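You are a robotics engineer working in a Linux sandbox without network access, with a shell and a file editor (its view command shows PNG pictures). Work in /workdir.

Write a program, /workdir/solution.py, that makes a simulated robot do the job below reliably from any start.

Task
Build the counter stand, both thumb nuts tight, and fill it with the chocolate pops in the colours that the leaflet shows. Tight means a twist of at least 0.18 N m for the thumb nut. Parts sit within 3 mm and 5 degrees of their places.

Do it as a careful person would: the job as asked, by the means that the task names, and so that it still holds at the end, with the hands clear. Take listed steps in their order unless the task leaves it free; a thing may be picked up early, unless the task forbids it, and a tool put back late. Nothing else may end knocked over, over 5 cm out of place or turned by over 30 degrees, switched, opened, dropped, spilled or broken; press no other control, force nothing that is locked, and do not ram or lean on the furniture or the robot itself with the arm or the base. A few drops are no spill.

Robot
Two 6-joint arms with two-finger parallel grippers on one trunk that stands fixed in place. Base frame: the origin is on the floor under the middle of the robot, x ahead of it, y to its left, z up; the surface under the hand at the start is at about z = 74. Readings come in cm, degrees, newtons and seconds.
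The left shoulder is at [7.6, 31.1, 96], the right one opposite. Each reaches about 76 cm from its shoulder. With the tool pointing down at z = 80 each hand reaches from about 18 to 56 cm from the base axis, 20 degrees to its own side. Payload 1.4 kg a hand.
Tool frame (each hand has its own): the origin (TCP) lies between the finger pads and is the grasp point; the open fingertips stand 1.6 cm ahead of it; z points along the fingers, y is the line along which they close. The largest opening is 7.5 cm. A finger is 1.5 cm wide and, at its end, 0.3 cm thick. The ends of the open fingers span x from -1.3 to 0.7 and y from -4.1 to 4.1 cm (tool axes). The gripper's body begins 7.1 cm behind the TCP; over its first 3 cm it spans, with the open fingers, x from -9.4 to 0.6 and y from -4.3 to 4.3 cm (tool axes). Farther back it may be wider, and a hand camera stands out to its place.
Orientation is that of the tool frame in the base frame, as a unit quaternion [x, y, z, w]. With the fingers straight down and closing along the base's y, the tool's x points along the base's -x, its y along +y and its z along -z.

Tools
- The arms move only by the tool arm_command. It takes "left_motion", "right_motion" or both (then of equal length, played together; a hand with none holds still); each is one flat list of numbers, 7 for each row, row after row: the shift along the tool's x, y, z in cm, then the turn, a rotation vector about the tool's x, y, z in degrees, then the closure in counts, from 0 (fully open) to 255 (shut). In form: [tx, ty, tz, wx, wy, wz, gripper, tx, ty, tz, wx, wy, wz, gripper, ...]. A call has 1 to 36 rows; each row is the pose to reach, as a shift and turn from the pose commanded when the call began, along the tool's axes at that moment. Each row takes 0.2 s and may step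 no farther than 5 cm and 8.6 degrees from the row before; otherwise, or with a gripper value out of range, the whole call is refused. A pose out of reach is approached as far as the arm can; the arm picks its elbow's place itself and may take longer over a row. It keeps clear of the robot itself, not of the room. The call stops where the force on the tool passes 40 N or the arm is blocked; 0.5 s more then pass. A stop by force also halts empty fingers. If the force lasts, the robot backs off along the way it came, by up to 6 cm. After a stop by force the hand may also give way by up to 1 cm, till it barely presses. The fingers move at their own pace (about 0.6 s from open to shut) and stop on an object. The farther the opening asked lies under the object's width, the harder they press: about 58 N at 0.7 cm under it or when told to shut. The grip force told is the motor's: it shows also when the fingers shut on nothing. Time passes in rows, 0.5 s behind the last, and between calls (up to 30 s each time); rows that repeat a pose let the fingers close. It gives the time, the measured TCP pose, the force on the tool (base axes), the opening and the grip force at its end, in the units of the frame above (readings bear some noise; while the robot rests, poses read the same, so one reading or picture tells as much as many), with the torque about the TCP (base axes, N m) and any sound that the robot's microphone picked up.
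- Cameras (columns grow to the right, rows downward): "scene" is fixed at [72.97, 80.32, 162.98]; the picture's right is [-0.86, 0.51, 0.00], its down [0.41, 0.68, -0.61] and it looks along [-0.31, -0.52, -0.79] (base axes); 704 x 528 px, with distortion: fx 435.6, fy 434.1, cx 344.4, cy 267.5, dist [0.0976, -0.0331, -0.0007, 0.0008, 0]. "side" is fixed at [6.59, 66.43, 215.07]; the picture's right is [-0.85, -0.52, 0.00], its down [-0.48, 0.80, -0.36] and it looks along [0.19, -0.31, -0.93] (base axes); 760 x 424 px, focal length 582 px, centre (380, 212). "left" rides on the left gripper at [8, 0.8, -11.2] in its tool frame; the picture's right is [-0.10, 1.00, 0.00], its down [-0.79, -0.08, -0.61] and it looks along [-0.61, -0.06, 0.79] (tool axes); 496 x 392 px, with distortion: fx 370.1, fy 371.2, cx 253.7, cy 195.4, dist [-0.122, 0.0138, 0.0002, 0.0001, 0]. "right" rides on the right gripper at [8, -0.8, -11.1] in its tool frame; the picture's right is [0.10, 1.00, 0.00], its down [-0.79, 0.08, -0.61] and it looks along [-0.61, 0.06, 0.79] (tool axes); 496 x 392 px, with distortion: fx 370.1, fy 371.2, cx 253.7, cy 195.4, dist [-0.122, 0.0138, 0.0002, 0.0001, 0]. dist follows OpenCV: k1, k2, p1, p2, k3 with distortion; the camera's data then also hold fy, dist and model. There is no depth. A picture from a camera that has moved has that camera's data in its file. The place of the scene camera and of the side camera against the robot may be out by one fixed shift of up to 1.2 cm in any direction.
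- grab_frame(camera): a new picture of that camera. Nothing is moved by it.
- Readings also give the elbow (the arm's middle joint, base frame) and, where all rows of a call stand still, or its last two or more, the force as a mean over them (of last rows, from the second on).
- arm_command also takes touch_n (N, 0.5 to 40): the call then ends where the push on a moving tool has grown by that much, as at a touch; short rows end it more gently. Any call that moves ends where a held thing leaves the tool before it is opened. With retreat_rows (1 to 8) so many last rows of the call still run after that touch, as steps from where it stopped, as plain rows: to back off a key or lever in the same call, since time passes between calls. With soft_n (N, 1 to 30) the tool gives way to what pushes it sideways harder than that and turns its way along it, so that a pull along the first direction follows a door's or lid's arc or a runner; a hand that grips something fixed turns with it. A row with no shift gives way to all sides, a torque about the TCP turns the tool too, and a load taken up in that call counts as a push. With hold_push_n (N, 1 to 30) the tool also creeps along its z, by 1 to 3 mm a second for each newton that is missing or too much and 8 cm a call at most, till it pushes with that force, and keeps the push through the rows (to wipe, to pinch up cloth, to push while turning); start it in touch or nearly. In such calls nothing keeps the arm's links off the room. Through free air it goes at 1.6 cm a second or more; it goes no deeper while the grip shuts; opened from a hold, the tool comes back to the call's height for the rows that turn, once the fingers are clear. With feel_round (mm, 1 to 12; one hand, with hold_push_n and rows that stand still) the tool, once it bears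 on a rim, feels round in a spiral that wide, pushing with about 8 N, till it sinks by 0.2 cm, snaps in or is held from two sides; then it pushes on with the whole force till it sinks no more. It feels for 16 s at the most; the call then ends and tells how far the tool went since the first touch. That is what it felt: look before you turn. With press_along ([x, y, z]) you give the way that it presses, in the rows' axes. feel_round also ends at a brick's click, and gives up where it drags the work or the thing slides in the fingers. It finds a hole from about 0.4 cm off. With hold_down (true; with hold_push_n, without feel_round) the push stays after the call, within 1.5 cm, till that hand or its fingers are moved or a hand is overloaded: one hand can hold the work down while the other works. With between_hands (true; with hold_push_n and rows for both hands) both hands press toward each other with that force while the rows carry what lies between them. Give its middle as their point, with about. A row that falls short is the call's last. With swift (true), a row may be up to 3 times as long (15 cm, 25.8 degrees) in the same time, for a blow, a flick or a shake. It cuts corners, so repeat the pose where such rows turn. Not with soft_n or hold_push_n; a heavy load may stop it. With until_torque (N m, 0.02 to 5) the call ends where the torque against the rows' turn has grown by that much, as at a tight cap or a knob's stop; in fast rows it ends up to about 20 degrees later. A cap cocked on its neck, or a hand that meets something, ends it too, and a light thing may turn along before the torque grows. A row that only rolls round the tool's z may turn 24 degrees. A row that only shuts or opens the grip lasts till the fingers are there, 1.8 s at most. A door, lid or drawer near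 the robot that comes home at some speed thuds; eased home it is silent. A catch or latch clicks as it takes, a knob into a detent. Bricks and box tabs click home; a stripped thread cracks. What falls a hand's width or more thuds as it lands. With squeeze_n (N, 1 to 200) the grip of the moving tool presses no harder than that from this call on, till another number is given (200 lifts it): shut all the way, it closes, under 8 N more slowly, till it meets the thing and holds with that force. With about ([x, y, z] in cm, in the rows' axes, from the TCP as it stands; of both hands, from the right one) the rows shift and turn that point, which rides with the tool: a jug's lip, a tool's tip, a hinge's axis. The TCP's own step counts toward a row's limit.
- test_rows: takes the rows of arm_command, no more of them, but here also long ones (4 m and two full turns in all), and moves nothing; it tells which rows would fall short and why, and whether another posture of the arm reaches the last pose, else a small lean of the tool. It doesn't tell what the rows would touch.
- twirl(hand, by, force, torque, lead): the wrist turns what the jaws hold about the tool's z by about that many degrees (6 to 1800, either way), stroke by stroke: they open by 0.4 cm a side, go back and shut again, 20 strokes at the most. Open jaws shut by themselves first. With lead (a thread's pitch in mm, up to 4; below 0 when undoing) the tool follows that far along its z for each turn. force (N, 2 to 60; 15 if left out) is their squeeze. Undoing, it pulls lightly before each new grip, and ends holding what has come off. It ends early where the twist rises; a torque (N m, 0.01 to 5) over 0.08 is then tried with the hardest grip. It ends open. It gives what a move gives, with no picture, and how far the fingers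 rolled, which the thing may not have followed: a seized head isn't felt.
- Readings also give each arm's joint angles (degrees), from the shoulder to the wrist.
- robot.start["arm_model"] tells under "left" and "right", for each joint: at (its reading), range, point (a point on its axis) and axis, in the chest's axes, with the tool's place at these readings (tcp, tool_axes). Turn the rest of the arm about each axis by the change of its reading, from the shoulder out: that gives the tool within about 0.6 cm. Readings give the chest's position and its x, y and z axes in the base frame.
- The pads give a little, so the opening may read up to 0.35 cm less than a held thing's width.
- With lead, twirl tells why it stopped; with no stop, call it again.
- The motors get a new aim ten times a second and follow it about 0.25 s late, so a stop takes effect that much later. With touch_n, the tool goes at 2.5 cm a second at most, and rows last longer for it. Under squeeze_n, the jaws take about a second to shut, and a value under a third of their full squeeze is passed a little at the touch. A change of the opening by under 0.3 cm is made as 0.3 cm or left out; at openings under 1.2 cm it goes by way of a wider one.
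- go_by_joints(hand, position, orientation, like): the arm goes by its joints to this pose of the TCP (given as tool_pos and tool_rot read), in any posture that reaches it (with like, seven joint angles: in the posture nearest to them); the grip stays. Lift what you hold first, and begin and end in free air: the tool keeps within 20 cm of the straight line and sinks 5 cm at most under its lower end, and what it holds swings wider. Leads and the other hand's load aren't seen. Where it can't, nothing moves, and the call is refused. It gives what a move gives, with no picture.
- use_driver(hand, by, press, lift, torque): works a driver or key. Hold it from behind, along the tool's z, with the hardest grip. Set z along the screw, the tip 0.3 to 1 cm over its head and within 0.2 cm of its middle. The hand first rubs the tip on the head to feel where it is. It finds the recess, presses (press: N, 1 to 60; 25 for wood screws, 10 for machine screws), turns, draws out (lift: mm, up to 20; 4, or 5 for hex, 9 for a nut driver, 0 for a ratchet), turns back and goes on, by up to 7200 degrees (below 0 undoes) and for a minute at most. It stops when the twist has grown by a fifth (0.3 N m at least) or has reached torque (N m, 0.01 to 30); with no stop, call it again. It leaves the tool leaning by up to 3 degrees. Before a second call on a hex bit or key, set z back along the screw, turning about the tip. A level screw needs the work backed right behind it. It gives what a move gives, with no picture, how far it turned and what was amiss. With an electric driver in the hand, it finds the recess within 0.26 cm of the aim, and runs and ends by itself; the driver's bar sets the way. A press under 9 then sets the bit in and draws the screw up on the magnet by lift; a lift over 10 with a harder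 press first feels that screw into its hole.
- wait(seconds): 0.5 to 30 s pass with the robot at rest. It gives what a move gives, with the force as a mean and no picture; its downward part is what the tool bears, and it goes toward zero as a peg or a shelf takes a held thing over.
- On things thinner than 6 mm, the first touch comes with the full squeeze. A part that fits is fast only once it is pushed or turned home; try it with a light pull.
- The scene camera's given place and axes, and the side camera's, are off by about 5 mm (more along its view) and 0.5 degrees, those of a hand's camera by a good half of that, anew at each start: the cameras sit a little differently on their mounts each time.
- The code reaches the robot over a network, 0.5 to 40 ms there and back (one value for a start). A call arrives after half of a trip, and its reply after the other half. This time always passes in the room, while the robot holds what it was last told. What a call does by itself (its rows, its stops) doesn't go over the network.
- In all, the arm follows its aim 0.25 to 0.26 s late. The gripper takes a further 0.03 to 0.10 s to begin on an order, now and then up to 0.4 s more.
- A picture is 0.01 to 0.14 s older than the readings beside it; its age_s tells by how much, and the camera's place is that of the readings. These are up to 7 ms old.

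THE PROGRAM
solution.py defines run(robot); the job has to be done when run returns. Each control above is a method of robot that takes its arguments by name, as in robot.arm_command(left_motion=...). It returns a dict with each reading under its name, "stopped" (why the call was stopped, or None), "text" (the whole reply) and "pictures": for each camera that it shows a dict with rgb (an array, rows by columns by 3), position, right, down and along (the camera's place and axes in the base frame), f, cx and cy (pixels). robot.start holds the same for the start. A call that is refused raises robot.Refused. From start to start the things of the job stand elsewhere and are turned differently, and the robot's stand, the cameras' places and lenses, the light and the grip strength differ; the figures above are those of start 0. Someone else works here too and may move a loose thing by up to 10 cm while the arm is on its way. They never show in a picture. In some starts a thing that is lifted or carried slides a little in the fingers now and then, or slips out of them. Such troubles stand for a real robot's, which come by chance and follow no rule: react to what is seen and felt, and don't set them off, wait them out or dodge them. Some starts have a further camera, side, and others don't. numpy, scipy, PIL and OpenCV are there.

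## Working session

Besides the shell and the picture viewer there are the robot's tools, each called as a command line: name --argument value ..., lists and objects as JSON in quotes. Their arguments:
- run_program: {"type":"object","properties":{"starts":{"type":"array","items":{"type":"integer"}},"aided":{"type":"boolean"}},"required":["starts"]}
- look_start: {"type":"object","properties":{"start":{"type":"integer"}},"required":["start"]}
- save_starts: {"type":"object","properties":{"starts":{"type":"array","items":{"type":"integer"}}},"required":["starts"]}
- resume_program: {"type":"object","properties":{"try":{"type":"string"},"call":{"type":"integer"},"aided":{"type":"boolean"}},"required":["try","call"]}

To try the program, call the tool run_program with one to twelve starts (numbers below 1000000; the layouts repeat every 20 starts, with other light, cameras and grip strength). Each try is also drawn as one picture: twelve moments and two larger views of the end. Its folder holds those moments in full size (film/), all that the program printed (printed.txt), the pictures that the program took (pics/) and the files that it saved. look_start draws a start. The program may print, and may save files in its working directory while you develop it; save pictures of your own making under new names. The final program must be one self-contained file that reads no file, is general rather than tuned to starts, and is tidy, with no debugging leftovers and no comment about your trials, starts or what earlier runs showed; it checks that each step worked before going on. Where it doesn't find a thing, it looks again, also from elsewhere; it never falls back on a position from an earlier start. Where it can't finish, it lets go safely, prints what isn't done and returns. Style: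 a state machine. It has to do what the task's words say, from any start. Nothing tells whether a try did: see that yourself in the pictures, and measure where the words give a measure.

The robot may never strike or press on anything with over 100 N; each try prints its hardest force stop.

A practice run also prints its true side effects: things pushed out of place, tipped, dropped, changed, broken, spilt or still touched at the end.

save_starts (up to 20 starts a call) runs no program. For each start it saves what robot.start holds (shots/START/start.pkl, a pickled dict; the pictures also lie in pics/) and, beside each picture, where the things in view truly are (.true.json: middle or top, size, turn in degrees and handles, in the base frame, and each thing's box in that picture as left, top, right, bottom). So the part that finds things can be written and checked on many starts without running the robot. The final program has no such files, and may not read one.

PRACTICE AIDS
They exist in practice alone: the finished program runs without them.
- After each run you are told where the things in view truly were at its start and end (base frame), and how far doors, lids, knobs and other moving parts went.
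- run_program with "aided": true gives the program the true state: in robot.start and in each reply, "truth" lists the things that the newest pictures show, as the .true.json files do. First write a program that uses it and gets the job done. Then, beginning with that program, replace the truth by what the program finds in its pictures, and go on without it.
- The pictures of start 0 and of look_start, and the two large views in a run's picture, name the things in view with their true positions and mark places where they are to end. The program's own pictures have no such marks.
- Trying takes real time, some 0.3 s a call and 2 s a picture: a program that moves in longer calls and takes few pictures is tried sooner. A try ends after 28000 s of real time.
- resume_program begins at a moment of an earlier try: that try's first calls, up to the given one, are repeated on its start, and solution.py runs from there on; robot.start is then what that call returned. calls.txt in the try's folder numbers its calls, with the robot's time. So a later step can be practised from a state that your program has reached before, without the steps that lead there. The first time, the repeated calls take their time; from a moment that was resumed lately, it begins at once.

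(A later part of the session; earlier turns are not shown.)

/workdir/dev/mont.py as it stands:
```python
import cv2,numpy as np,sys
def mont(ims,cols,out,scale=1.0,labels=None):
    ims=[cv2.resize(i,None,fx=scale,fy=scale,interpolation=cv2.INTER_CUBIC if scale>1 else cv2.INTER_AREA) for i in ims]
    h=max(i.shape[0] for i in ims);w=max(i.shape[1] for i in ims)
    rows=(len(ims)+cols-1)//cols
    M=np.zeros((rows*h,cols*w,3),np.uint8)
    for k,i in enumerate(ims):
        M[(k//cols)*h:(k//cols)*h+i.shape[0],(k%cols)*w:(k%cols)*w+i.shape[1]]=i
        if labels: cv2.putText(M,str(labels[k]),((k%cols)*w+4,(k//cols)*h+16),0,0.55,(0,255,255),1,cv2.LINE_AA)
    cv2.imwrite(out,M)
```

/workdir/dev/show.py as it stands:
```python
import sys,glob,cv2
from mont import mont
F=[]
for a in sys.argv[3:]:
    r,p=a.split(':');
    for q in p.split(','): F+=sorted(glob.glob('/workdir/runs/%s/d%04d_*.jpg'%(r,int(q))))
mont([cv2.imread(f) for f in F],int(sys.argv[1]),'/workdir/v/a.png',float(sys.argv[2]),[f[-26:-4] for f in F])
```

```bash
cd /workdir/runs/025_start188; awk -F'[[ ]' '($2>=1169 && $2<=1203)' dbg.txt | grep -v ' cam ' | cut -c1-190; ls d11[7-9]* d120*; cd ../../dev; python show.py 3 0.66 025_start188:$(ls ../runs/025_start188 | grep -E '^d1(1[7-9]|20[01])' | cut -c2-5 | sort -u | tr '\n' ',' | sed 's/,$//')
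```

```text
[1169 1966s]  refit white [-3.16 -0.6   0.   -0.05  0.5   0.13] 0.74
[1169 1966s] SEEN white [-0.11  0.49  0.13] tilt 3.2 0.74 True TRUE (array([ -4.17, -10.58,   6.7 ]), 4, 146.0)
[1169 1966s] STATE pick ('milk', -4.2, -5.4)
[1169 1966s] PLAN milk [56.82 54.04 75.5 ] left 46.11 relay w 3.00 tilt 36 43
[1170 1971s]   gap left (np.float64(4.3), 3) 4.27 0.00
[1173 1980s]  refit milk [ 0.14  1.1  -1.    0.05  0.08 -0.03] 0.42
[1175 1983s]   slide left aim-now [-0.04  0.06 -0.06 -0.24 -0.08  0.03] at [56.72 54.37 76.26] F [ 2.  2. -0.]
[1176 1984s]   slide left aim-now [-0.08 -0.09 -0.08 -0.02  0.    0.19] at [56.57 54.31 76.08] F [ 1. -0.  1.]
[1177 1985s]   slide left aim-now [-0.12  0.13 -0.07 -0.04 -0.    0.11] at [56.55 54.3  76.11] F [1. 0. 1.]
[1178 1986s]   gap left (0, 5) 2.92 21.00
[1179 1988s]   slide left aim-now [ 0.54 -0.75  0.1   0.24  0.27  0.68] at [56.16 53.84 78.4 ] F [-1. -1.  0.]
[1181 1989s]  refit milk [-0.08 -0.36 -0.56  0.14 -0.11  0.07] 0.56
[1181 1989s]  MEAS [-1.34 37.65  3.43] 81.9 TRUE (array([-1.33, 37.48,  3.3 ]), 81, 86.0)
[1181 1989s] STATE set_down ('milk', -4.2, -5.4)
[1185 2001s]  refit milk [ 1.66  1.11  2.62  0.07 -0.22  0.09] 0.38
[1185 2001s]  refit milk [  8.6   25.29 -18.66   0.15  -0.39   0.13] 0.35
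[1185 2001s]  MEAS [-21.26  60.05   4.21] 78.8 TRUE (array([-21.36,  60.01,   4.  ]), 80, -111.0)
[1186 2003s]   slide left aim-now [-0.   -0.24 -0.35  0.17  0.01  0.44] at [33.63 79.32 77.75] F [0. 2. 0.]
[1187 2004s]   slide left aim-now [-0.46 -0.21 -0.21  0.17 -0.19 -0.07] at [33.73 79.51 77.26] F [ 2.  2. -1.]
[1188 2005s]   slide left aim-now [-0.37 -0.22 -0.04  0.19 -0.15 -0.27] at [33.75 79.36 76.82] F [-0.  1.  1.]
[1189 2006s]   slide left aim-now [-0.4  -0.04 -0.21  0.22 -0.19 -0.24] at [33.76 79.39 76.48] F [0. 1. 0.]
[1190 2007s]   slide left aim-now [-0.66  0.19 -0.3   0.12 -0.26 -0.35] at [33.88 79.42 76.34] F [ 0. -1. -0.]
[1191 2008s]   slide left aim-now [-0.62  0.24 -0.35  0.04 -0.25 -0.49] at [33.92 79.35 76.22] F [-0.  0.  0.]
[1192 2008s]   slide left aim-now [-0.64  0.16 -0.4   0.05 -0.32 -0.68] at [33.83 79.4  76.16] F [ 0. -0.  2.]
[1193 2009s]   slide left aim-now [-0.85  0.03 -0.04  0.01 -0.39 -0.95] at [33.86 79.43 76.18] F [ 0. -0.  4.]
[1193 2009s] LOWER milk 0.25 mouth 0.00 [-0.22 -0.13  0.32 -0.06 -0.1  -0.25] [-21.75  60.08   1.24] 79.8 TRUE (array([-21.98,  60.13,   1.1 ]), 81, -113.0)
[1194 2010s]   slide left aim-now [-0.15 -0.03  0.01  0.1  -0.05 -0.19] at [33.76 79.48 76.22] F [-2. -2.  2.]
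[1195 2012s]   gap left (np.float64(3.8),) 3.77 0.60
[1196 2013s] TEXT ['heard: thud, thud, thud']
[1196 2013s]   slide left aim-now [ 0.37 -0.15  0.12  0.22 -0.1   0.47] at [34.65 77.61 78.17] F [ 0.  1. -0.]
[1198 2014s]  refit milk [ -2.7  -13.06   7.68   0.33   0.19   0.35] 0.04
[1201 2021s]  refit milk [ 2.73  7.3  -7.08  0.28  1.54  0.55] 0.03
[1201 2021s] PRINT set_down: the milk is not where it was
[1201 2021s] STATE recover ('milk', -4.2, -5.4)
[1202 2023s]   slide left aim-now [-0.03  0.05 -0.12 -0.11  0.05  0.08] at [43.18 70.94 93.04] F [-0. -0.  0.]
[1203 2026s]   gap left (0.4, 3) 0.31 0.10
d1173_left.jpg
d1181_left.jpg
d1185_left.jpg
d1198_left.jpg
d1201_left.jpg
```

View /workdir/v/a.png

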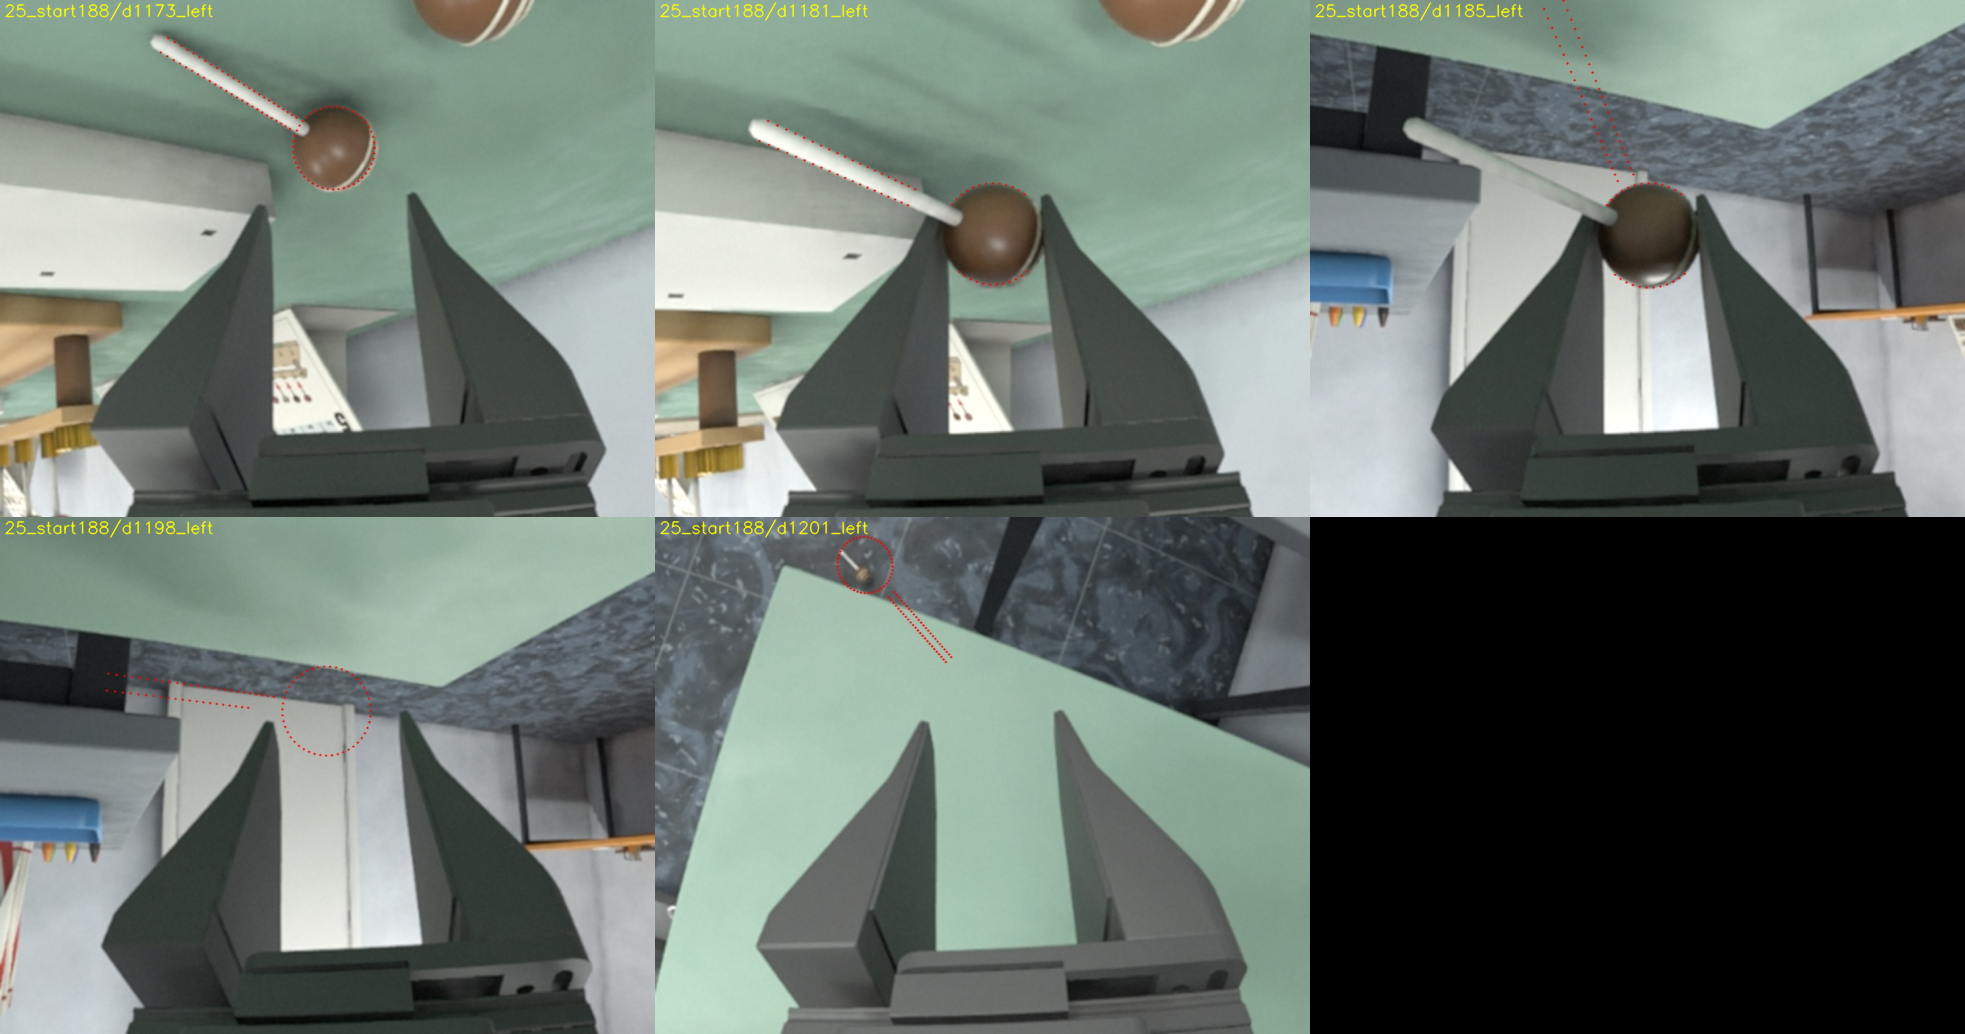

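```bash
cd /workdir; cat src/p6*.py
```

```text
# ------------------------------------------------------------------------------------ the scene

class Scene:
    """What is known of the table, and the looking that it takes to know it."""

    def __init__(self, rig):
        self.rig, self.calibration = rig, rig.calibration
        self.leaflet, self.fixtures, self.loose, self.spots = None, [], [], np.zeros((0, 3))
        self.mounted = {}
        self.pictures = []

    @property
    def stand(self):
        return self.calibration.stand

    @property
    def built(self):
        """The things that are on the stand."""
        return [Thing(thing.kind, self.stand @ thing.pose) for thing in self.mounted.values()]

    @property
    def stand_shape(self):
        shape, threads = list(BASE_SHAPE), dict(THREADS)
        for slot, thing in self.mounted.items():
            if slot.kind == 'shelf':
                shape += placed(SHELF_SHAPE, thing.pose)
            if slot.kind == 'nut':
                del threads[slot.y]
        return shape + list(threads.values())

    def solids(self, but=None):
        """All that stands in the way, but for one loose thing or the thing in one slot."""
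        things = self.fixtures + [thing for slot, thing in zip(self.mounted, self.built) if slot != but] + self.loose
        base = solids_of('base', self.stand) if self.calibration.places else []
        return base + [solid for thing in things if thing is not but for solid in thing.solids]

    def unexplored(self):
        """The known solids, and all the room that things not yet found may take."""
        low = [Unknown(*block(flat(60, 20), 60, 100, -60, 12))]
        if self.leaflet is not None:
            return low + self.solids() + [block(self.leaflet @ PAGE @ pose(p=30 * EX), 20, 100, -10, 42)]
        front = self.stand[0, 3] + 14 if self.calibration.places else 50
        return low + [Unknown(*block(flat(front, 20) @ PAGE @ pose(p=40 * EX), 40, 100, -40, 32))]

    def look(self, hand, held=None, roughly=False):
        picture = self.rig.picture(hand)
        if self.calibration.places:
            self.register(picture, held, roughly)
        return picture

    def register(self, picture, held=None, roughly=False):
        """Fits a picture to the stand, which also improves the calibration.

        For work at the stand, held lists what is in the hands; a small part of the stand will do then.
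        """
        stand, camera, doubt, free = self.stand, picture.camera, picture.doubt, picture.free
        sigma = np.sqrt(np.diag(doubt))
        reach = 3 + 14 * norm(sigma[:3]) + 28 * norm(sigma[3:])
        unsure = roughly and reach > 22
        if unsure:
            picture.camera = aim_at_stand(picture, self.stand_shape, stand)
        picture.free = picture.apart_from([thing for thing in self.built if thing.kind != 'shelf'] + (held or []))
        seen, weight, agree = fit_camera(picture, self.stand_shape, stand, min(reach, 22))
        picture.free, count, share = free, agree.sum(), agree.sum() / max(len(agree), 1)
        if unsure:
            ends = picture.sees(apply(stand, grid([-5, 0, 5], [-16, 16], [1]))).reshape(3, 2).any(0).all()
            good = ends and count >= 50 and share > 0.6
        else:
            good = count >= 50 and share > 0.45 or held is not None and share > 0.35 and count >= max(4 / share ** 3, 12)
        if not good:
            picture.camera, picture.doubt = camera, doubt
            return False
        picture.on_stand = inv(stand) @ picture.camera
        self.calibration.add_sight(picture.hand, picture.q, seen, weight)
        picture.camera = self.stand @ picture.on_stand
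        return True

    def update(self, pictures):
        """Brings the cameras of pictures in line with the latest calibration."""
        for p in pictures:
            if p.on_stand is None:
                p.camera, p.doubt = self.calibration.camera(p.hand, p.q), self.calibration.camera_doubt(p.hand, p.q)
            else:
                p.camera = self.stand @ p.on_stand
        return pictures

    def go_to_best(self, hand, postures, merits, solids):
        """Goes to the best of the postures that is free, if there is one."""
        ranked = postures[np.argsort(-merits)[:np.isfinite(merits).sum()]][:600]
        return any(self.rig.reach(hand, q, solids) for q in ranked[self.rig.room(hand, ranked, solids) > 1.5][:40:8])

    def look_from(self, hand, postures, merits, solids, roughly=False):
        if not self.go_to_best(hand, postures, merits, solids):
            raise Setback('no place to look from')
        return self.look(hand, roughly=roughly)

    def share_in_view(self, hand, cameras, points):
        """Which points each camera pose would have in the free part of its picture."""
        lens, local = self.rig.lenses[hand], apply(inv(cameras), points)
        free = open_view(lens, hand, round(self.rig.gap(hand), 1))
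        return (sample(free, lens.project(local)) > 0.9) & (local[..., 2] > 5)

    def measure_fingers(self, hand):
        """Learns from the open fingertips how the camera sits on the hand."""
        self.rig.set_gap(hand, OPEN)
        picture = self.rig.picture(hand)
        picture.camera, picture.doubt = camera_mount(hand), spread(Calibration.SIGMA[19:])
        picture.free, picture.blockers = np.ones_like(picture.free), picture.blockers[:0]
        seen, weight, agree = fit_camera(picture, FINGERTIP_SHAPE, np.eye(4), 20)
        if agree.mean() > 0.45:
            weight = weight @ np.linalg.inv(np.eye(6) + spread([0.1] * 3, [0.05] * 3) @ weight)
            self.calibration.finger_sights[hand].append((twist_to(camera_mount(hand), seen), weight))
        self.rig.set_gap(hand, SHUT)

    def base_views(self, hand, T, near):
        """Postures that look at a base at T, with merits for seeing all of it from above."""
        postures, cameras = self.rig.viewpoints(hand, apply(T, 2 * EZ), near, 48, 40)
        whole = self.share_in_view(hand, cameras, apply(T, grid([-9, 0, 9], [-18, -6, 6, 18], [2]))).mean(1)
        return postures, whole + unit(cameras[:, :3, 3] - T[:3, 3])[:, 2]

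    def find_stand(self, hands=HANDS):
        """Looks over the table until a picture shows the base well."""
        model = self.calibration
        guess = self.stand if model.places else flat(46, 20)
        for attempt in range(12):
            hand = min(hands, key=lambda h: norm(shoulder(h) - guess[:3, 3]))
            postures, merits = self.base_views(hand, guess, 40)
            merits = 10 * merits - effort(self.rig.q(hand), postures)
            picture = self.look_from(hand, postures, merits, self.unexplored(), True)
            if picture.on_stand is not None:
                return
            score, T = match_stand([picture], Overhead([15, -50], [85, 90], 0.5))
            if score > 0.6:
                if model.places and T[:3, 0] @ self.stand[:3, 0] < 0:
                    T = T @ pose(rot(180 * EZ))
                turn = (bearing(T[:3, 0]) - model.places[-1][2] + 180) % 360 - 180 if model.places else bearing(T[:3, 0])
                model.new_place(20, np.array([T[0, 3], T[1, 3], turn + (model.places[-1][2] if model.places else 0)]))
                picture.doubt = picture.doubt + spread([0.1, 0.1, 2], [1, 1, 0.1])
                if self.register(picture, roughly=True):
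                    return
                del model.places[-1], model.drifts[-1]
            guess = T if score > 0.3 and attempt % 3 != 2 else flat(*RNG.uniform([36, -15], [54, 55]))
        raise Setback('the base of the stand was not found')

    def calibrate(self, hand, count=6):
        """Views of the base from postures that differ widely."""
        for _ in range(count + 6):
            done = [s.q for s in self.calibration.sights if s.hand == hand]
            if len(done) >= count:
                return
            postures, merits = self.base_views(hand, self.stand, 27 if len(done) > 1 else 38)
            novelty = np.min([norm((postures - q) * [0, 1, 1, 1, 1, 0.6]) for q in done], 0) if done else 0
            merits = novelty - 14 * effort(self.rig.q(hand), postures) + (50 if len(done) > 1 else 200) * merits
            self.pictures.append(self.look_from(hand, postures, merits, self.unexplored(), True))
        raise Setback('the %s camera could not make out the base' % hand)

    def cells(self):
        """Points all over the part of the table that the arms can reach."""
        cells = grid(np.arange(-22, 31, 3), np.arange(-60, 61, 3), [TABLE + 1.5]) + self.stand[:3, 3] * [1, 1, 0]
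        return cells[np.min([norm((cells - shoulder(hand))[:, :2]) for hand in HANDS], 0) < 76]

    def sweep(self, cells, times=2):
        """Takes more pictures until the cells have been seen well so many times."""
        def shown(hand, cameras):
            lines = cameras[:, None, :3, 3] - cells
            return self.share_in_view(hand, cameras, cells) & (norm(lines) < 58) & (unit(lines)[..., 2] > 0.55)

        solids = self.unexplored()
        need = times - sum((shown(p.hand, p.camera[None])[0] for p in self.pictures), np.zeros(len(cells)))
        for _ in range(30):
            if (need > 0).mean() < 0.01:
                return
            options = []
            for hand in HANDS:
                targets = cells[RNG.choice(np.flatnonzero(need > 0), 1500)]
                postures, cameras = self.rig.viewpoints(hand, targets, 30, 50, 40, 1500)
                free = self.rig.room(hand, postures, solids) > 1.5
                gains = shown(hand, cameras[free]) @ np.clip(need, 0, 2)
                options.append((hand, postures[free], gains / (3 + effort(self.rig.q(hand), postures[free]))))
            hand, postures, merits = max(options, key=lambda option: option[2].max(initial=0))
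            if merits.max(initial=0) < 0.002 * len(cells):
                return
            self.pictures.append(self.look_from(hand, postures, merits, solids))
            need -= shown(hand, self.pictures[-1].camera[None])[0]

    def close_look(self, points, near, solids, hands=HANDS, facing=EZ, earlier=()):
        """A picture of some points from nearby, from about the facing direction and unlike earlier ones."""
        centre, options = points.mean(0), []
        for hand in hands:
            postures, cameras = self.rig.viewpoints(hand, centre, near, 50, 15)
            eyes = cameras[:, :3, 3]
            shown = self.share_in_view(hand, cameras, points) & in_sight(eyes, points, solids)
            novelty = np.min([np.minimum(angle_between(eyes - centre, p.eye - centre), 40) for p in earlier] or [0], 0)
            merits = (60 * shown.mean(1) - norm(eyes - centre) - angle_between(eyes - centre, facing) / 4 + novelty / 2
                      - 2 * effort(self.rig.q(hand), postures))
            options.append((hand, postures, np.where(self.rig.room(hand, postures, self.unexplored()) > 1.5, merits, -np.inf)))
        return self.look_from(*max(options, key=lambda option: option[2].max(initial=-np.inf)), self.unexplored())

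    def find_fixtures(self, view):
        """The leaflet and the drying blocks."""
        pictures = self.pictures
        score, T = match_leaflet(pictures, view)
        if score < 0.5:
            raise Setback('the leaflet was not found')
        showing = nearest_views(pictures, apply(T, 15 * EY), 3) + nearest_views(pictures, apply(T, -15 * EY), 3)
        self.leaflet = fit_thing(showing, SHAPES['leaflet'], T, spread([0.1, 0.1, 2], [1, 1, 0.1]), 12).pose
        self.fixtures = [Thing('leaflet', self.leaflet)] + [thing for thing in self.fixtures if thing.kind == 'rest']
        for T in match_box(pictures, view, lambda p: p.colour('paper'), 4.8, 12.5, 2.6, 3):
            fit = fit_thing(nearest_views(pictures, T[:3, 3]), SHAPES['block'], T, spread([0.1, 0.1, 3], [0.8, 0.8, 0.1]), 10)
            if agreement(fit) > 0.4:
                self.fixtures.append(Thing('block', fit.pose))

    def find_shelf(self, view):
        """The loose shelf, and the rest on which it lies."""
        for T in match_box(self.pictures, view, woodwork, 2, 14.8, 2.2, 2):
            if distance(apply(T, EZ), solids_of('base', self.stand)) > 0:
                fit = fit_thing(nearest_views(self.pictures, T[:3, 3]), SHELF_SHAPE, shifted(T, 1.7 * EZ),
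                                spread([2, 6, 3], [0.8, 0.8, 0.5]), 10)
                if agreement(fit) > 0.3:
                    self.loose.append(Thing('shelf', fit.pose))
                    if not any(thing.kind == 'rest' for thing in self.fixtures):
                        self.fixtures.append(Thing('rest', flat(*fit.pose[:2, 3], bearing(fit.pose[:3, 0]))))
                    return

    def take_stock(self):
        """Makes out everything that lies about from the pictures, and looks closer at what is doubtful."""
        view, self.loose = Overhead(self.stand[:2, 3] - [26, 64], self.stand[:2, 3] + [34, 64]), []
        self.update(self.pictures)
        self.find_fixtures(view)
        if not any(thing.kind == 'shelf' for thing in self.built):
            self.find_shelf(view)
        large = self.solids()
        small = spot(self.pictures, view, large, self.leaflet)
        doubtful = [thing for thing in small if thing.merit < 0.5 or not thing.whole or thing.point[2] > TABLE + 3]
        for thing in doubtful:
            for _ in range(2):
                around = thing.point + 5 * heading(np.arange(0, 360, 60)) * (thing.kind in FLAVOURS) + EZ
                self.pictures.append(self.close_look(around, 22, large, earlier=self.pictures[-1:]))
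        self.loose += spot(self.update(self.pictures), view, large, self.leaflet) if doubtful else small
        table, seen = view.lay(self.pictures, lambda p: p.colour('table'), 0)
        bare = ndimage.distance_transform_edt((table[..., 0] > 0.45) & (seen > 0.1)) * view.step > 2.5
        self.spots = view.points(0)[::3, ::3][bare[::3, ::3]]

    def read_leaflet(self):
        """The flavours that the leaflet's view from above shows, for the shelf's sockets and then the base's."""
        dots = DIAGRAM_SCALE * np.vstack([vec(ROW_X, SHELF_ROW, 0), vec(-ROW_X, BASE_ROW, 0)])
        T, pictures, readings = self.leaflet @ DIAGRAM, [], []
        for _ in range(5):
            frame = apply(T, grid([-3.5, 3.5], [-6, 0, 6], [0.5]))
            pictures.append(self.close_look(frame, 20, self.solids(), facing=T[:3, 2], earlier=pictures))
            readings.append(read_dots(pictures[-1], T, dots))
            if readings[-1] and readings.count(readings[-1]) > 1:
                return readings[-1]
        raise Setback('the leaflet could not be read')
```

```bash
cd /workdir; cat src/p5*.py
```

```text
# ------------------------------------------------------------------------------------ planning

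# A place for a thing: its pose there, from how high above it the thing is lowered, and the turns
# about its axis with which it may sit there.
Place = namedtuple('Place', 'pose entry spins')
Plan = namedtuple('Plan', 'hand grip width target merit')
Drag = namedtuple('Drag', 'hand first shift')

ANY_SPIN, NO_SPIN = np.arange(0, 360, 10.0), np.zeros(1)
TILTS = np.concatenate([np.arange(-42, 43, 7.0), np.outer([-1, 1], [47, 50, 52, 54, 56, 59, 65]).ravel()])
SPARE_GAP, STROKE_GAP, RELEASE_GAP, BACK_OFF, HOVER = 1.3, 1.1, 0.8, 4.0, 2.0
STROKE_STEP, LEAN, HANDY_REACH = 5.0, 12, 65


def pinches(centres, closings, width, floor, lift, penalty=0.0, pad=(0, 0, 0.7)):
    """Tool poses that pinch at centres along closing directions, at all tilts about these directions.

    The tool rises by up to lift to keep its tips above the floor. Gives poses, widths and penalties.
    """
    centres, y = (np.repeat(v, len(TILTS), 0) for v in np.broadcast_arrays(centres, closings))
    down = unit(y * y[:, 2:] - EZ)
    z = (rot(y * np.resize(TILTS, len(y))[:, None]) @ down[..., None])[..., 0]
    tools = along(centres, z, np.cross(y, z)) @ pose(p=-np.array(pad))
    tips = np.vstack([finger_corners(side, width + SPARE_GAP)[0] for side in (1, -1)])
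    rise = np.maximum(floor - apply(tools, tips)[..., 2].min(1), 0) / -down[:, 2]
    keep = rise <= lift
    return shifted(tools, -down * rise[:, None])[keep], np.full(keep.sum(), width), (penalty + 3 * rise)[keep]


def leaning(directions, angle):
    return np.vstack([unit(directions + sign * np.tan(np.radians(angle)) * EZ) for sign in (1, -1)])


def pop_grips(T):
    ball, axis, around = T[:3, 3], T[:3, 2], heading(ANY_SPIN)
    sets = [pinches(ball, y[np.abs(y @ axis) < 0.66], 2 * BALL, TABLE + 0.3, 0.3, penalty, (0, 0, pad))
            for y, penalty, pad in ((around, 0, 0.7), (leaning(around, 8), 0.5, 0.7), (leaning(around, 15), 6, 1.1))]
    lengthwise = around[np.abs(around @ axis) > 0.7]
    over_stick = unit(lengthwise - 0.3 * np.sign(lengthwise @ axis)[:, None] * EZ)
    sets.append(pinches(ball, over_stick, 2 * BALL, TABLE + 0.27, 0.42, 10, (0, 0, 1.1)))
    across = unit(np.cross(axis, EZ)) * [[1], [-1]] if abs(axis[2]) < 0.9 else around @ T[:3, :3].T
    for down in (2.8, 3.6, 4.6, 5.6):
        tools, widths, penalties = pinches(ball - down * axis, across, 2 * STICK_RADIUS, TABLE + 0.25, 0.85, 5 + down)
        free = clearance(place_spheres(tools, finger_spheres(2 * STICK_RADIUS)), [globe(ball, BALL)], 0) > 0.3
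        sets.append((tools[free], widths[free], penalties[free]))
    return sets


def shelf_grips(T):
    across, slope = heading(ANY_SPIN) @ T[:3, :3].T, abs(T[2, 0])
    floor = max(T[2, 3] - SHELF_THICK / 2 - 2 * slope, TABLE + 0.28)
    edges = unit(across[[0, 18]] * [1, 1, 0.75])
    sets = [pinches(apply(T, [0, y, 0.2]), edges, 4.0, floor, 0.6 + slope, y * y) for y in (0, -1.5, 1.5, -3, 3)]
    return sets + [pinches(apply(T, [0, y, 1.6]), across, 1.4, T[2, 3] + 0.8, 0.4, 12) for y in SHELF_ROW[1:3]]


def round_grips(T, radius, half):
    axis, across = T[:3, 2], heading(ANY_SPIN) @ T[:3, :3].T
    level, centre = across[np.abs(across[:, 2]) < 0.2], T[:3, 3] + (half / 2 - 0.15) * axis * np.round(axis[2])
    floor = max(T[2, 3] - (half if abs(axis[2]) > 0.5 else radius), TABLE) + 0.28
    return [pinches(centre, level, 2 * radius, floor, 0.55),
            pinches(centre, level, 2 * radius, floor, 0.3, 12, (-0.2, 0, 1.35)),
            pinches(centre, leaning(level, 13), 2 * radius, floor, 0.7, 17, (-0.2, 0, 1.35))]


def grips(thing):
    """The ways to grip a thing: tool poses, gripped widths and penalties."""
    if thing.kind in ROUND:
        sets = round_grips(thing.pose, *ROUND[thing.kind])
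    else:
        sets = (shelf_grips if thing.kind == 'shelf' else pop_grips)(thing.pose)
    return [np.concatenate(column) for column in zip(*sets)]


def ease(margin):
    """The merit of a posture with this leeway."""
    return np.where(margin > 1, 10 * np.tanh(margin / 14), -np.inf)


class Planner:
    """Chooses grips, hands and resting places that keep clear of everything, and shuns grips tried in vain."""

    def __init__(self, rig):
        self.rig, self.joints = rig, rig.calibration.joints
        self.tried = []

    def tightness(self, hand, tools, gap, solids, least=0.2):
        """The merit of the clearance that the arm has through each row of tool poses."""
        q = self.joints(hand, tools)[0]
        room = np.empty(len(tools))
        for width in np.unique(gap):
            chosen = np.broadcast_to(gap, room.shape) == width
            room[chosen] = self.rig.room(hand, q[chosen], solids, width, NO_LOAD).min(1)
        return np.where(room > least, 12 * np.minimum(room, 0.7), -np.inf)

    def takes(self, hand, thing, solids, bold=False):
        """The grips with which a hand can take a thing, as its poses in the tool's frame, widths and merits.

        Bold grips may be poor ones, or graze what is next to the thing.
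        """
        tools, widths, penalties = grips(thing)
        for tool in self.tried:
            penalties = penalties + 12 * np.exp(-norm(twist_to(tool, tools) / np.repeat([30, 3], 3)) ** 2)
        ways = np.stack([tools, tools @ pose(p=-1.3 * EZ), tools @ pose(p=-2.6 * EZ), tools @ pose(p=-BACK_OFF * EZ),
                         shifted(tools, 2.5 * EZ)], 1)
        merits = ease(self.joints(hand, ways)[1].min(1)) - penalties
        fit = np.isfinite(merits)
        merits[fit] += self.tightness(hand, ways[fit], widths[fit] + SPARE_GAP, solids + thing.solids, 0.2 - 0.6 * bold)
        fit = np.isfinite(merits) if bold else merits > -16
        return inv(tools[fit]) @ thing.pose, widths[fit], merits[fit]

    def puts(self, hand, held, widths, merits, place, solids, least=0.2):
        """The best plan to put a thing at a place, for its poses in the tool's frame; or None."""
        targets = place.pose @ pose(rot(vec(0, 0, place.spins)))
        tools = (targets[None] @ inv(held)[:, None]).reshape(-1, 4, 4)
        which, spin = np.divmod(np.arange(len(tools)), len(targets))
        within = (self.joints(hand, tools)[1] > 1) & (np.abs(tools[:, 2, 1]) < 0.7)
        tools, which, spin = tools[within], which[within], spin[within]
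        ways = np.stack([tools, tools @ pose(p=-1.7 * EZ), tools @ pose(p=-3.4 * EZ),
                         shifted(tools, place.entry / 2 * EZ), shifted(tools, (place.entry + 2.5) * EZ)], 1)
        totals = merits[which] + 1.5 * ease(self.joints(hand, ways)[1].min(1)) - LEAN * (1 + tools[:, 2, 2])
        order = np.argsort(-totals + RNG.uniform(0, 2, len(totals)))[:np.isfinite(totals).sum()]
        best = None
        for first in range(0, min(len(order), 3000), 150):
            batch = order[first:first + 150]
            if best and best.merit > totals[batch].max() + 6:
                break
            final = totals[batch] + self.tightness(hand, ways[batch], widths[which[batch]] + RELEASE_GAP, solids, least)
            k = batch[final.argmax()]
            if final.max() > (best.merit if best else -np.inf):
                best = Plan(hand, held[which[k]], widths[which[k]], targets[spin[k]], final.max())
        return best

    def direct(self, thing, place, solids, later=()):
        """The best plan to take a thing and put it at a place in one grip; or None."""
        plans = []
        for hand in HANDS:
            held, widths, merits = self.takes(hand, thing, solids + list(later))
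            plans.append(len(held) and self.puts(hand, held, widths, merits, place, solids))
        return max(filter(None, plans), key=lambda plan: plan.merit, default=None)

    def can_take(self, thing, solids):
        return any(len(self.takes(hand, thing, solids)[0]) for hand in HANDS)

    def resting_places(self, kind, spots, solids):
        """Random places at which a small thing could be set down with room all round it."""
        for spot in RNG.permutation(spots):
            if kind in FLAVOURS:
                T = along(spot + BALL * EZ, -lying(RNG.uniform(-1, 1) * RNG.choice([75, 75, 180])))
            else:
                T = pose(p=spot + ROUND[kind][1] * EZ)
            spheres = place_spheres(T, spheres_of(kind))
            if clearance(spheres, solids, 0) > 2.4 and norm((spots - spheres[-1, :3])[:, :2]).min() < 1.5:
                yield Place(T, 0.5, ANY_SPIN)

    def relay(self, holds, kind, place, spots, solids, later):
        """The best plan to set a thing down where it can be taken to its place, with the solids that stand later.

        The holds are, by hand, the thing's poses in the tool's frame with widths and merits.
        """
        plans = []
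        for tried, rest in enumerate(self.resting_places(kind, spots, solids) if kind != 'shelf' else []):
            if tried > 150 or tried > 25 and sum(plan.merit > 0 for plan in plans) > 5:
                break
            firsts = [self.puts(hand, *(column[np.argsort(-hold[2])[:120]] for column in hold), rest, solids)
                      for hand, hold in holds.items() if len(hold[0])]
            first = max(filter(None, firsts), key=lambda plan: plan.merit, default=None)
            if first:
                second = self.direct(Thing(kind, rest.pose), place, solids, later)
                plans.append(first._replace(merit=0.3 * first.merit + (second.merit if second else -60)))
        return max(plans, key=lambda plan: plan.merit, default=None)

    def anywhere(self, hold, spots, solids, count=3000):
        """A place just over the table for a held thing that suits no resting place, about as it lay before; or None."""
        poses = along(np.zeros(3), RNG.normal(-EZ, 0.5, (count, 3)), RNG.normal(size=(count, 3))) @ hold.grip
        poses[:, :3, 3] = RNG.choice(spots, count)
        own, fingers = spheres_of(hold.kind), place_spheres(inv(hold.grip), finger_spheres(hold.width + RELEASE_GAP))
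        spheres = place_spheres(poses, np.vstack([own, fingers]))
        poses = shifted(poses, vec(0, 0, TABLE + 0.3 - (spheres[..., 2] - spheres[..., 3]).min(1)))
        free = (self.joints(hold.hand, poses @ inv(hold.grip))[1] > 10) & (clearance(place_spheres(poses, own), solids, 0) > 3)
        ranked = sorted(poses[free], key=lambda T: 0.2 * T[2, 3] - T[2, :3] @ hold.origin[2, :3])
        places = [Place(T, 0.5, NO_SPIN) for T in ranked[:40]]
        return next((place for place in places if self.puts(hold.hand, *hold.grips, place, solids)), None)

    def drag(self, thing, solids, count=4000):
        """The best stroke of shut fingertips that draws a far thing in, or swings its stick inward; or None."""
        hand = min(HANDS, key=lambda h: norm(shoulder(h) - thing.point))
        if norm((thing.point - shoulder(hand))[:2]) < HANDY_REACH:
            return None
        outward = bearing(thing.point - shoulder(hand))
        if thing.kind in FLAVOURS:
            stick, radius = bearing(-thing.pose[:3, 2]), RNG.uniform(4, 6, (count, 1))
            swing = np.clip((outward - stick) % 360 - 180, -75, 75)
            if abs(swing) < 15:
                return None
            starts = radius * heading(stick - np.sign(swing) * RNG.uniform(12, 25, count))
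            shifts, solids = radius * heading(stick + swing) - starts, solids + thing.solids[:1]
        else:
            starts, shifts = RNG.uniform(0.5, 3, (count, 1)) * heading(outward), np.tile(-6 * heading(outward), (count, 1))
        tilts = heading(RNG.normal(outward - 90, 15, count)) * RNG.uniform(35, 72, (count, 1))
        tools = along(thing.point + starts, -rot(tilts) @ EZ, RNG.normal(size=(count, 3))) @ pose(p=-1.6 * EZ)
        fit = self.joints(hand, tools)[1] > -5
        tools, shifts = shifted(tools[fit], vec(0, 0, [2])), shifts[fit]
        for _ in range(8):
            tools = shifted(tools, vec(0, 0, -clearance(place_spheres(tools, finger_spheres(SHUT)), thing.solids)))
        ways = shifted(tools[:, None], shifts[:, None] * np.array([[0], [0], [0.5], [1], [1]]) + vec(0, 0, [3, 0.3, 0.3, 0.3, 3]))
        merits = ease(self.joints(hand, ways)[1].min(1)) - 12 * apply(tools, 1.6 * EZ)[:, 2]
        fit = np.isfinite(merits)
        merits[fit] += self.tightness(hand, ways[fit], SHUT, solids)
        return Drag(hand, tools[merits.argmax()], shifts[merits.argmax()]) if np.isfinite(merits).any() else None

    def stroke(self, centre, solids):
        """The hand, the first tool pose and the angle of a long clockwise stroke about a seated nut."""
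        tools = pinches(centre + 0.1 * EZ, EY[None], NUT_WIDTH, centre[2] - NUT_HEIGHT / 2 + 0.45, 0.7, pad=(-0.2, 0, 0.9))[0]
        arcs = turned(tools[:, None], vec(0, 0, -np.arange(0, 720, STROKE_STEP)), centre)
        best = (0,)
        for hand in HANDS:
            q, margin = self.joints(hand, arcs)
            free = (margin > 7) & (self.joints(hand, arcs @ pose(p=-BACK_OFF * EZ))[1] > 1)
            free[free] = self.rig.room(hand, q[free], solids, NUT_WIDTH + STROKE_GAP, NO_LOAD) > 0.2
            for arc, runs in zip(arcs, (ndimage.label(row)[0] for row in free)):
                run = arc[runs == 1 + np.bincount(runs, minlength=2)[1:].argmax()]
                span = min((len(run) - 1) * STROKE_STEP, 220)
                merit = span * (1 - angle_between(arc[0, :3, 2], -EZ) / 120)
                best = (merit, hand, run[0], span) if merit > best[0] else best
        if best[0] < 20:
            raise Setback('no hand has room to turn the nut')
        return best[1:]
```

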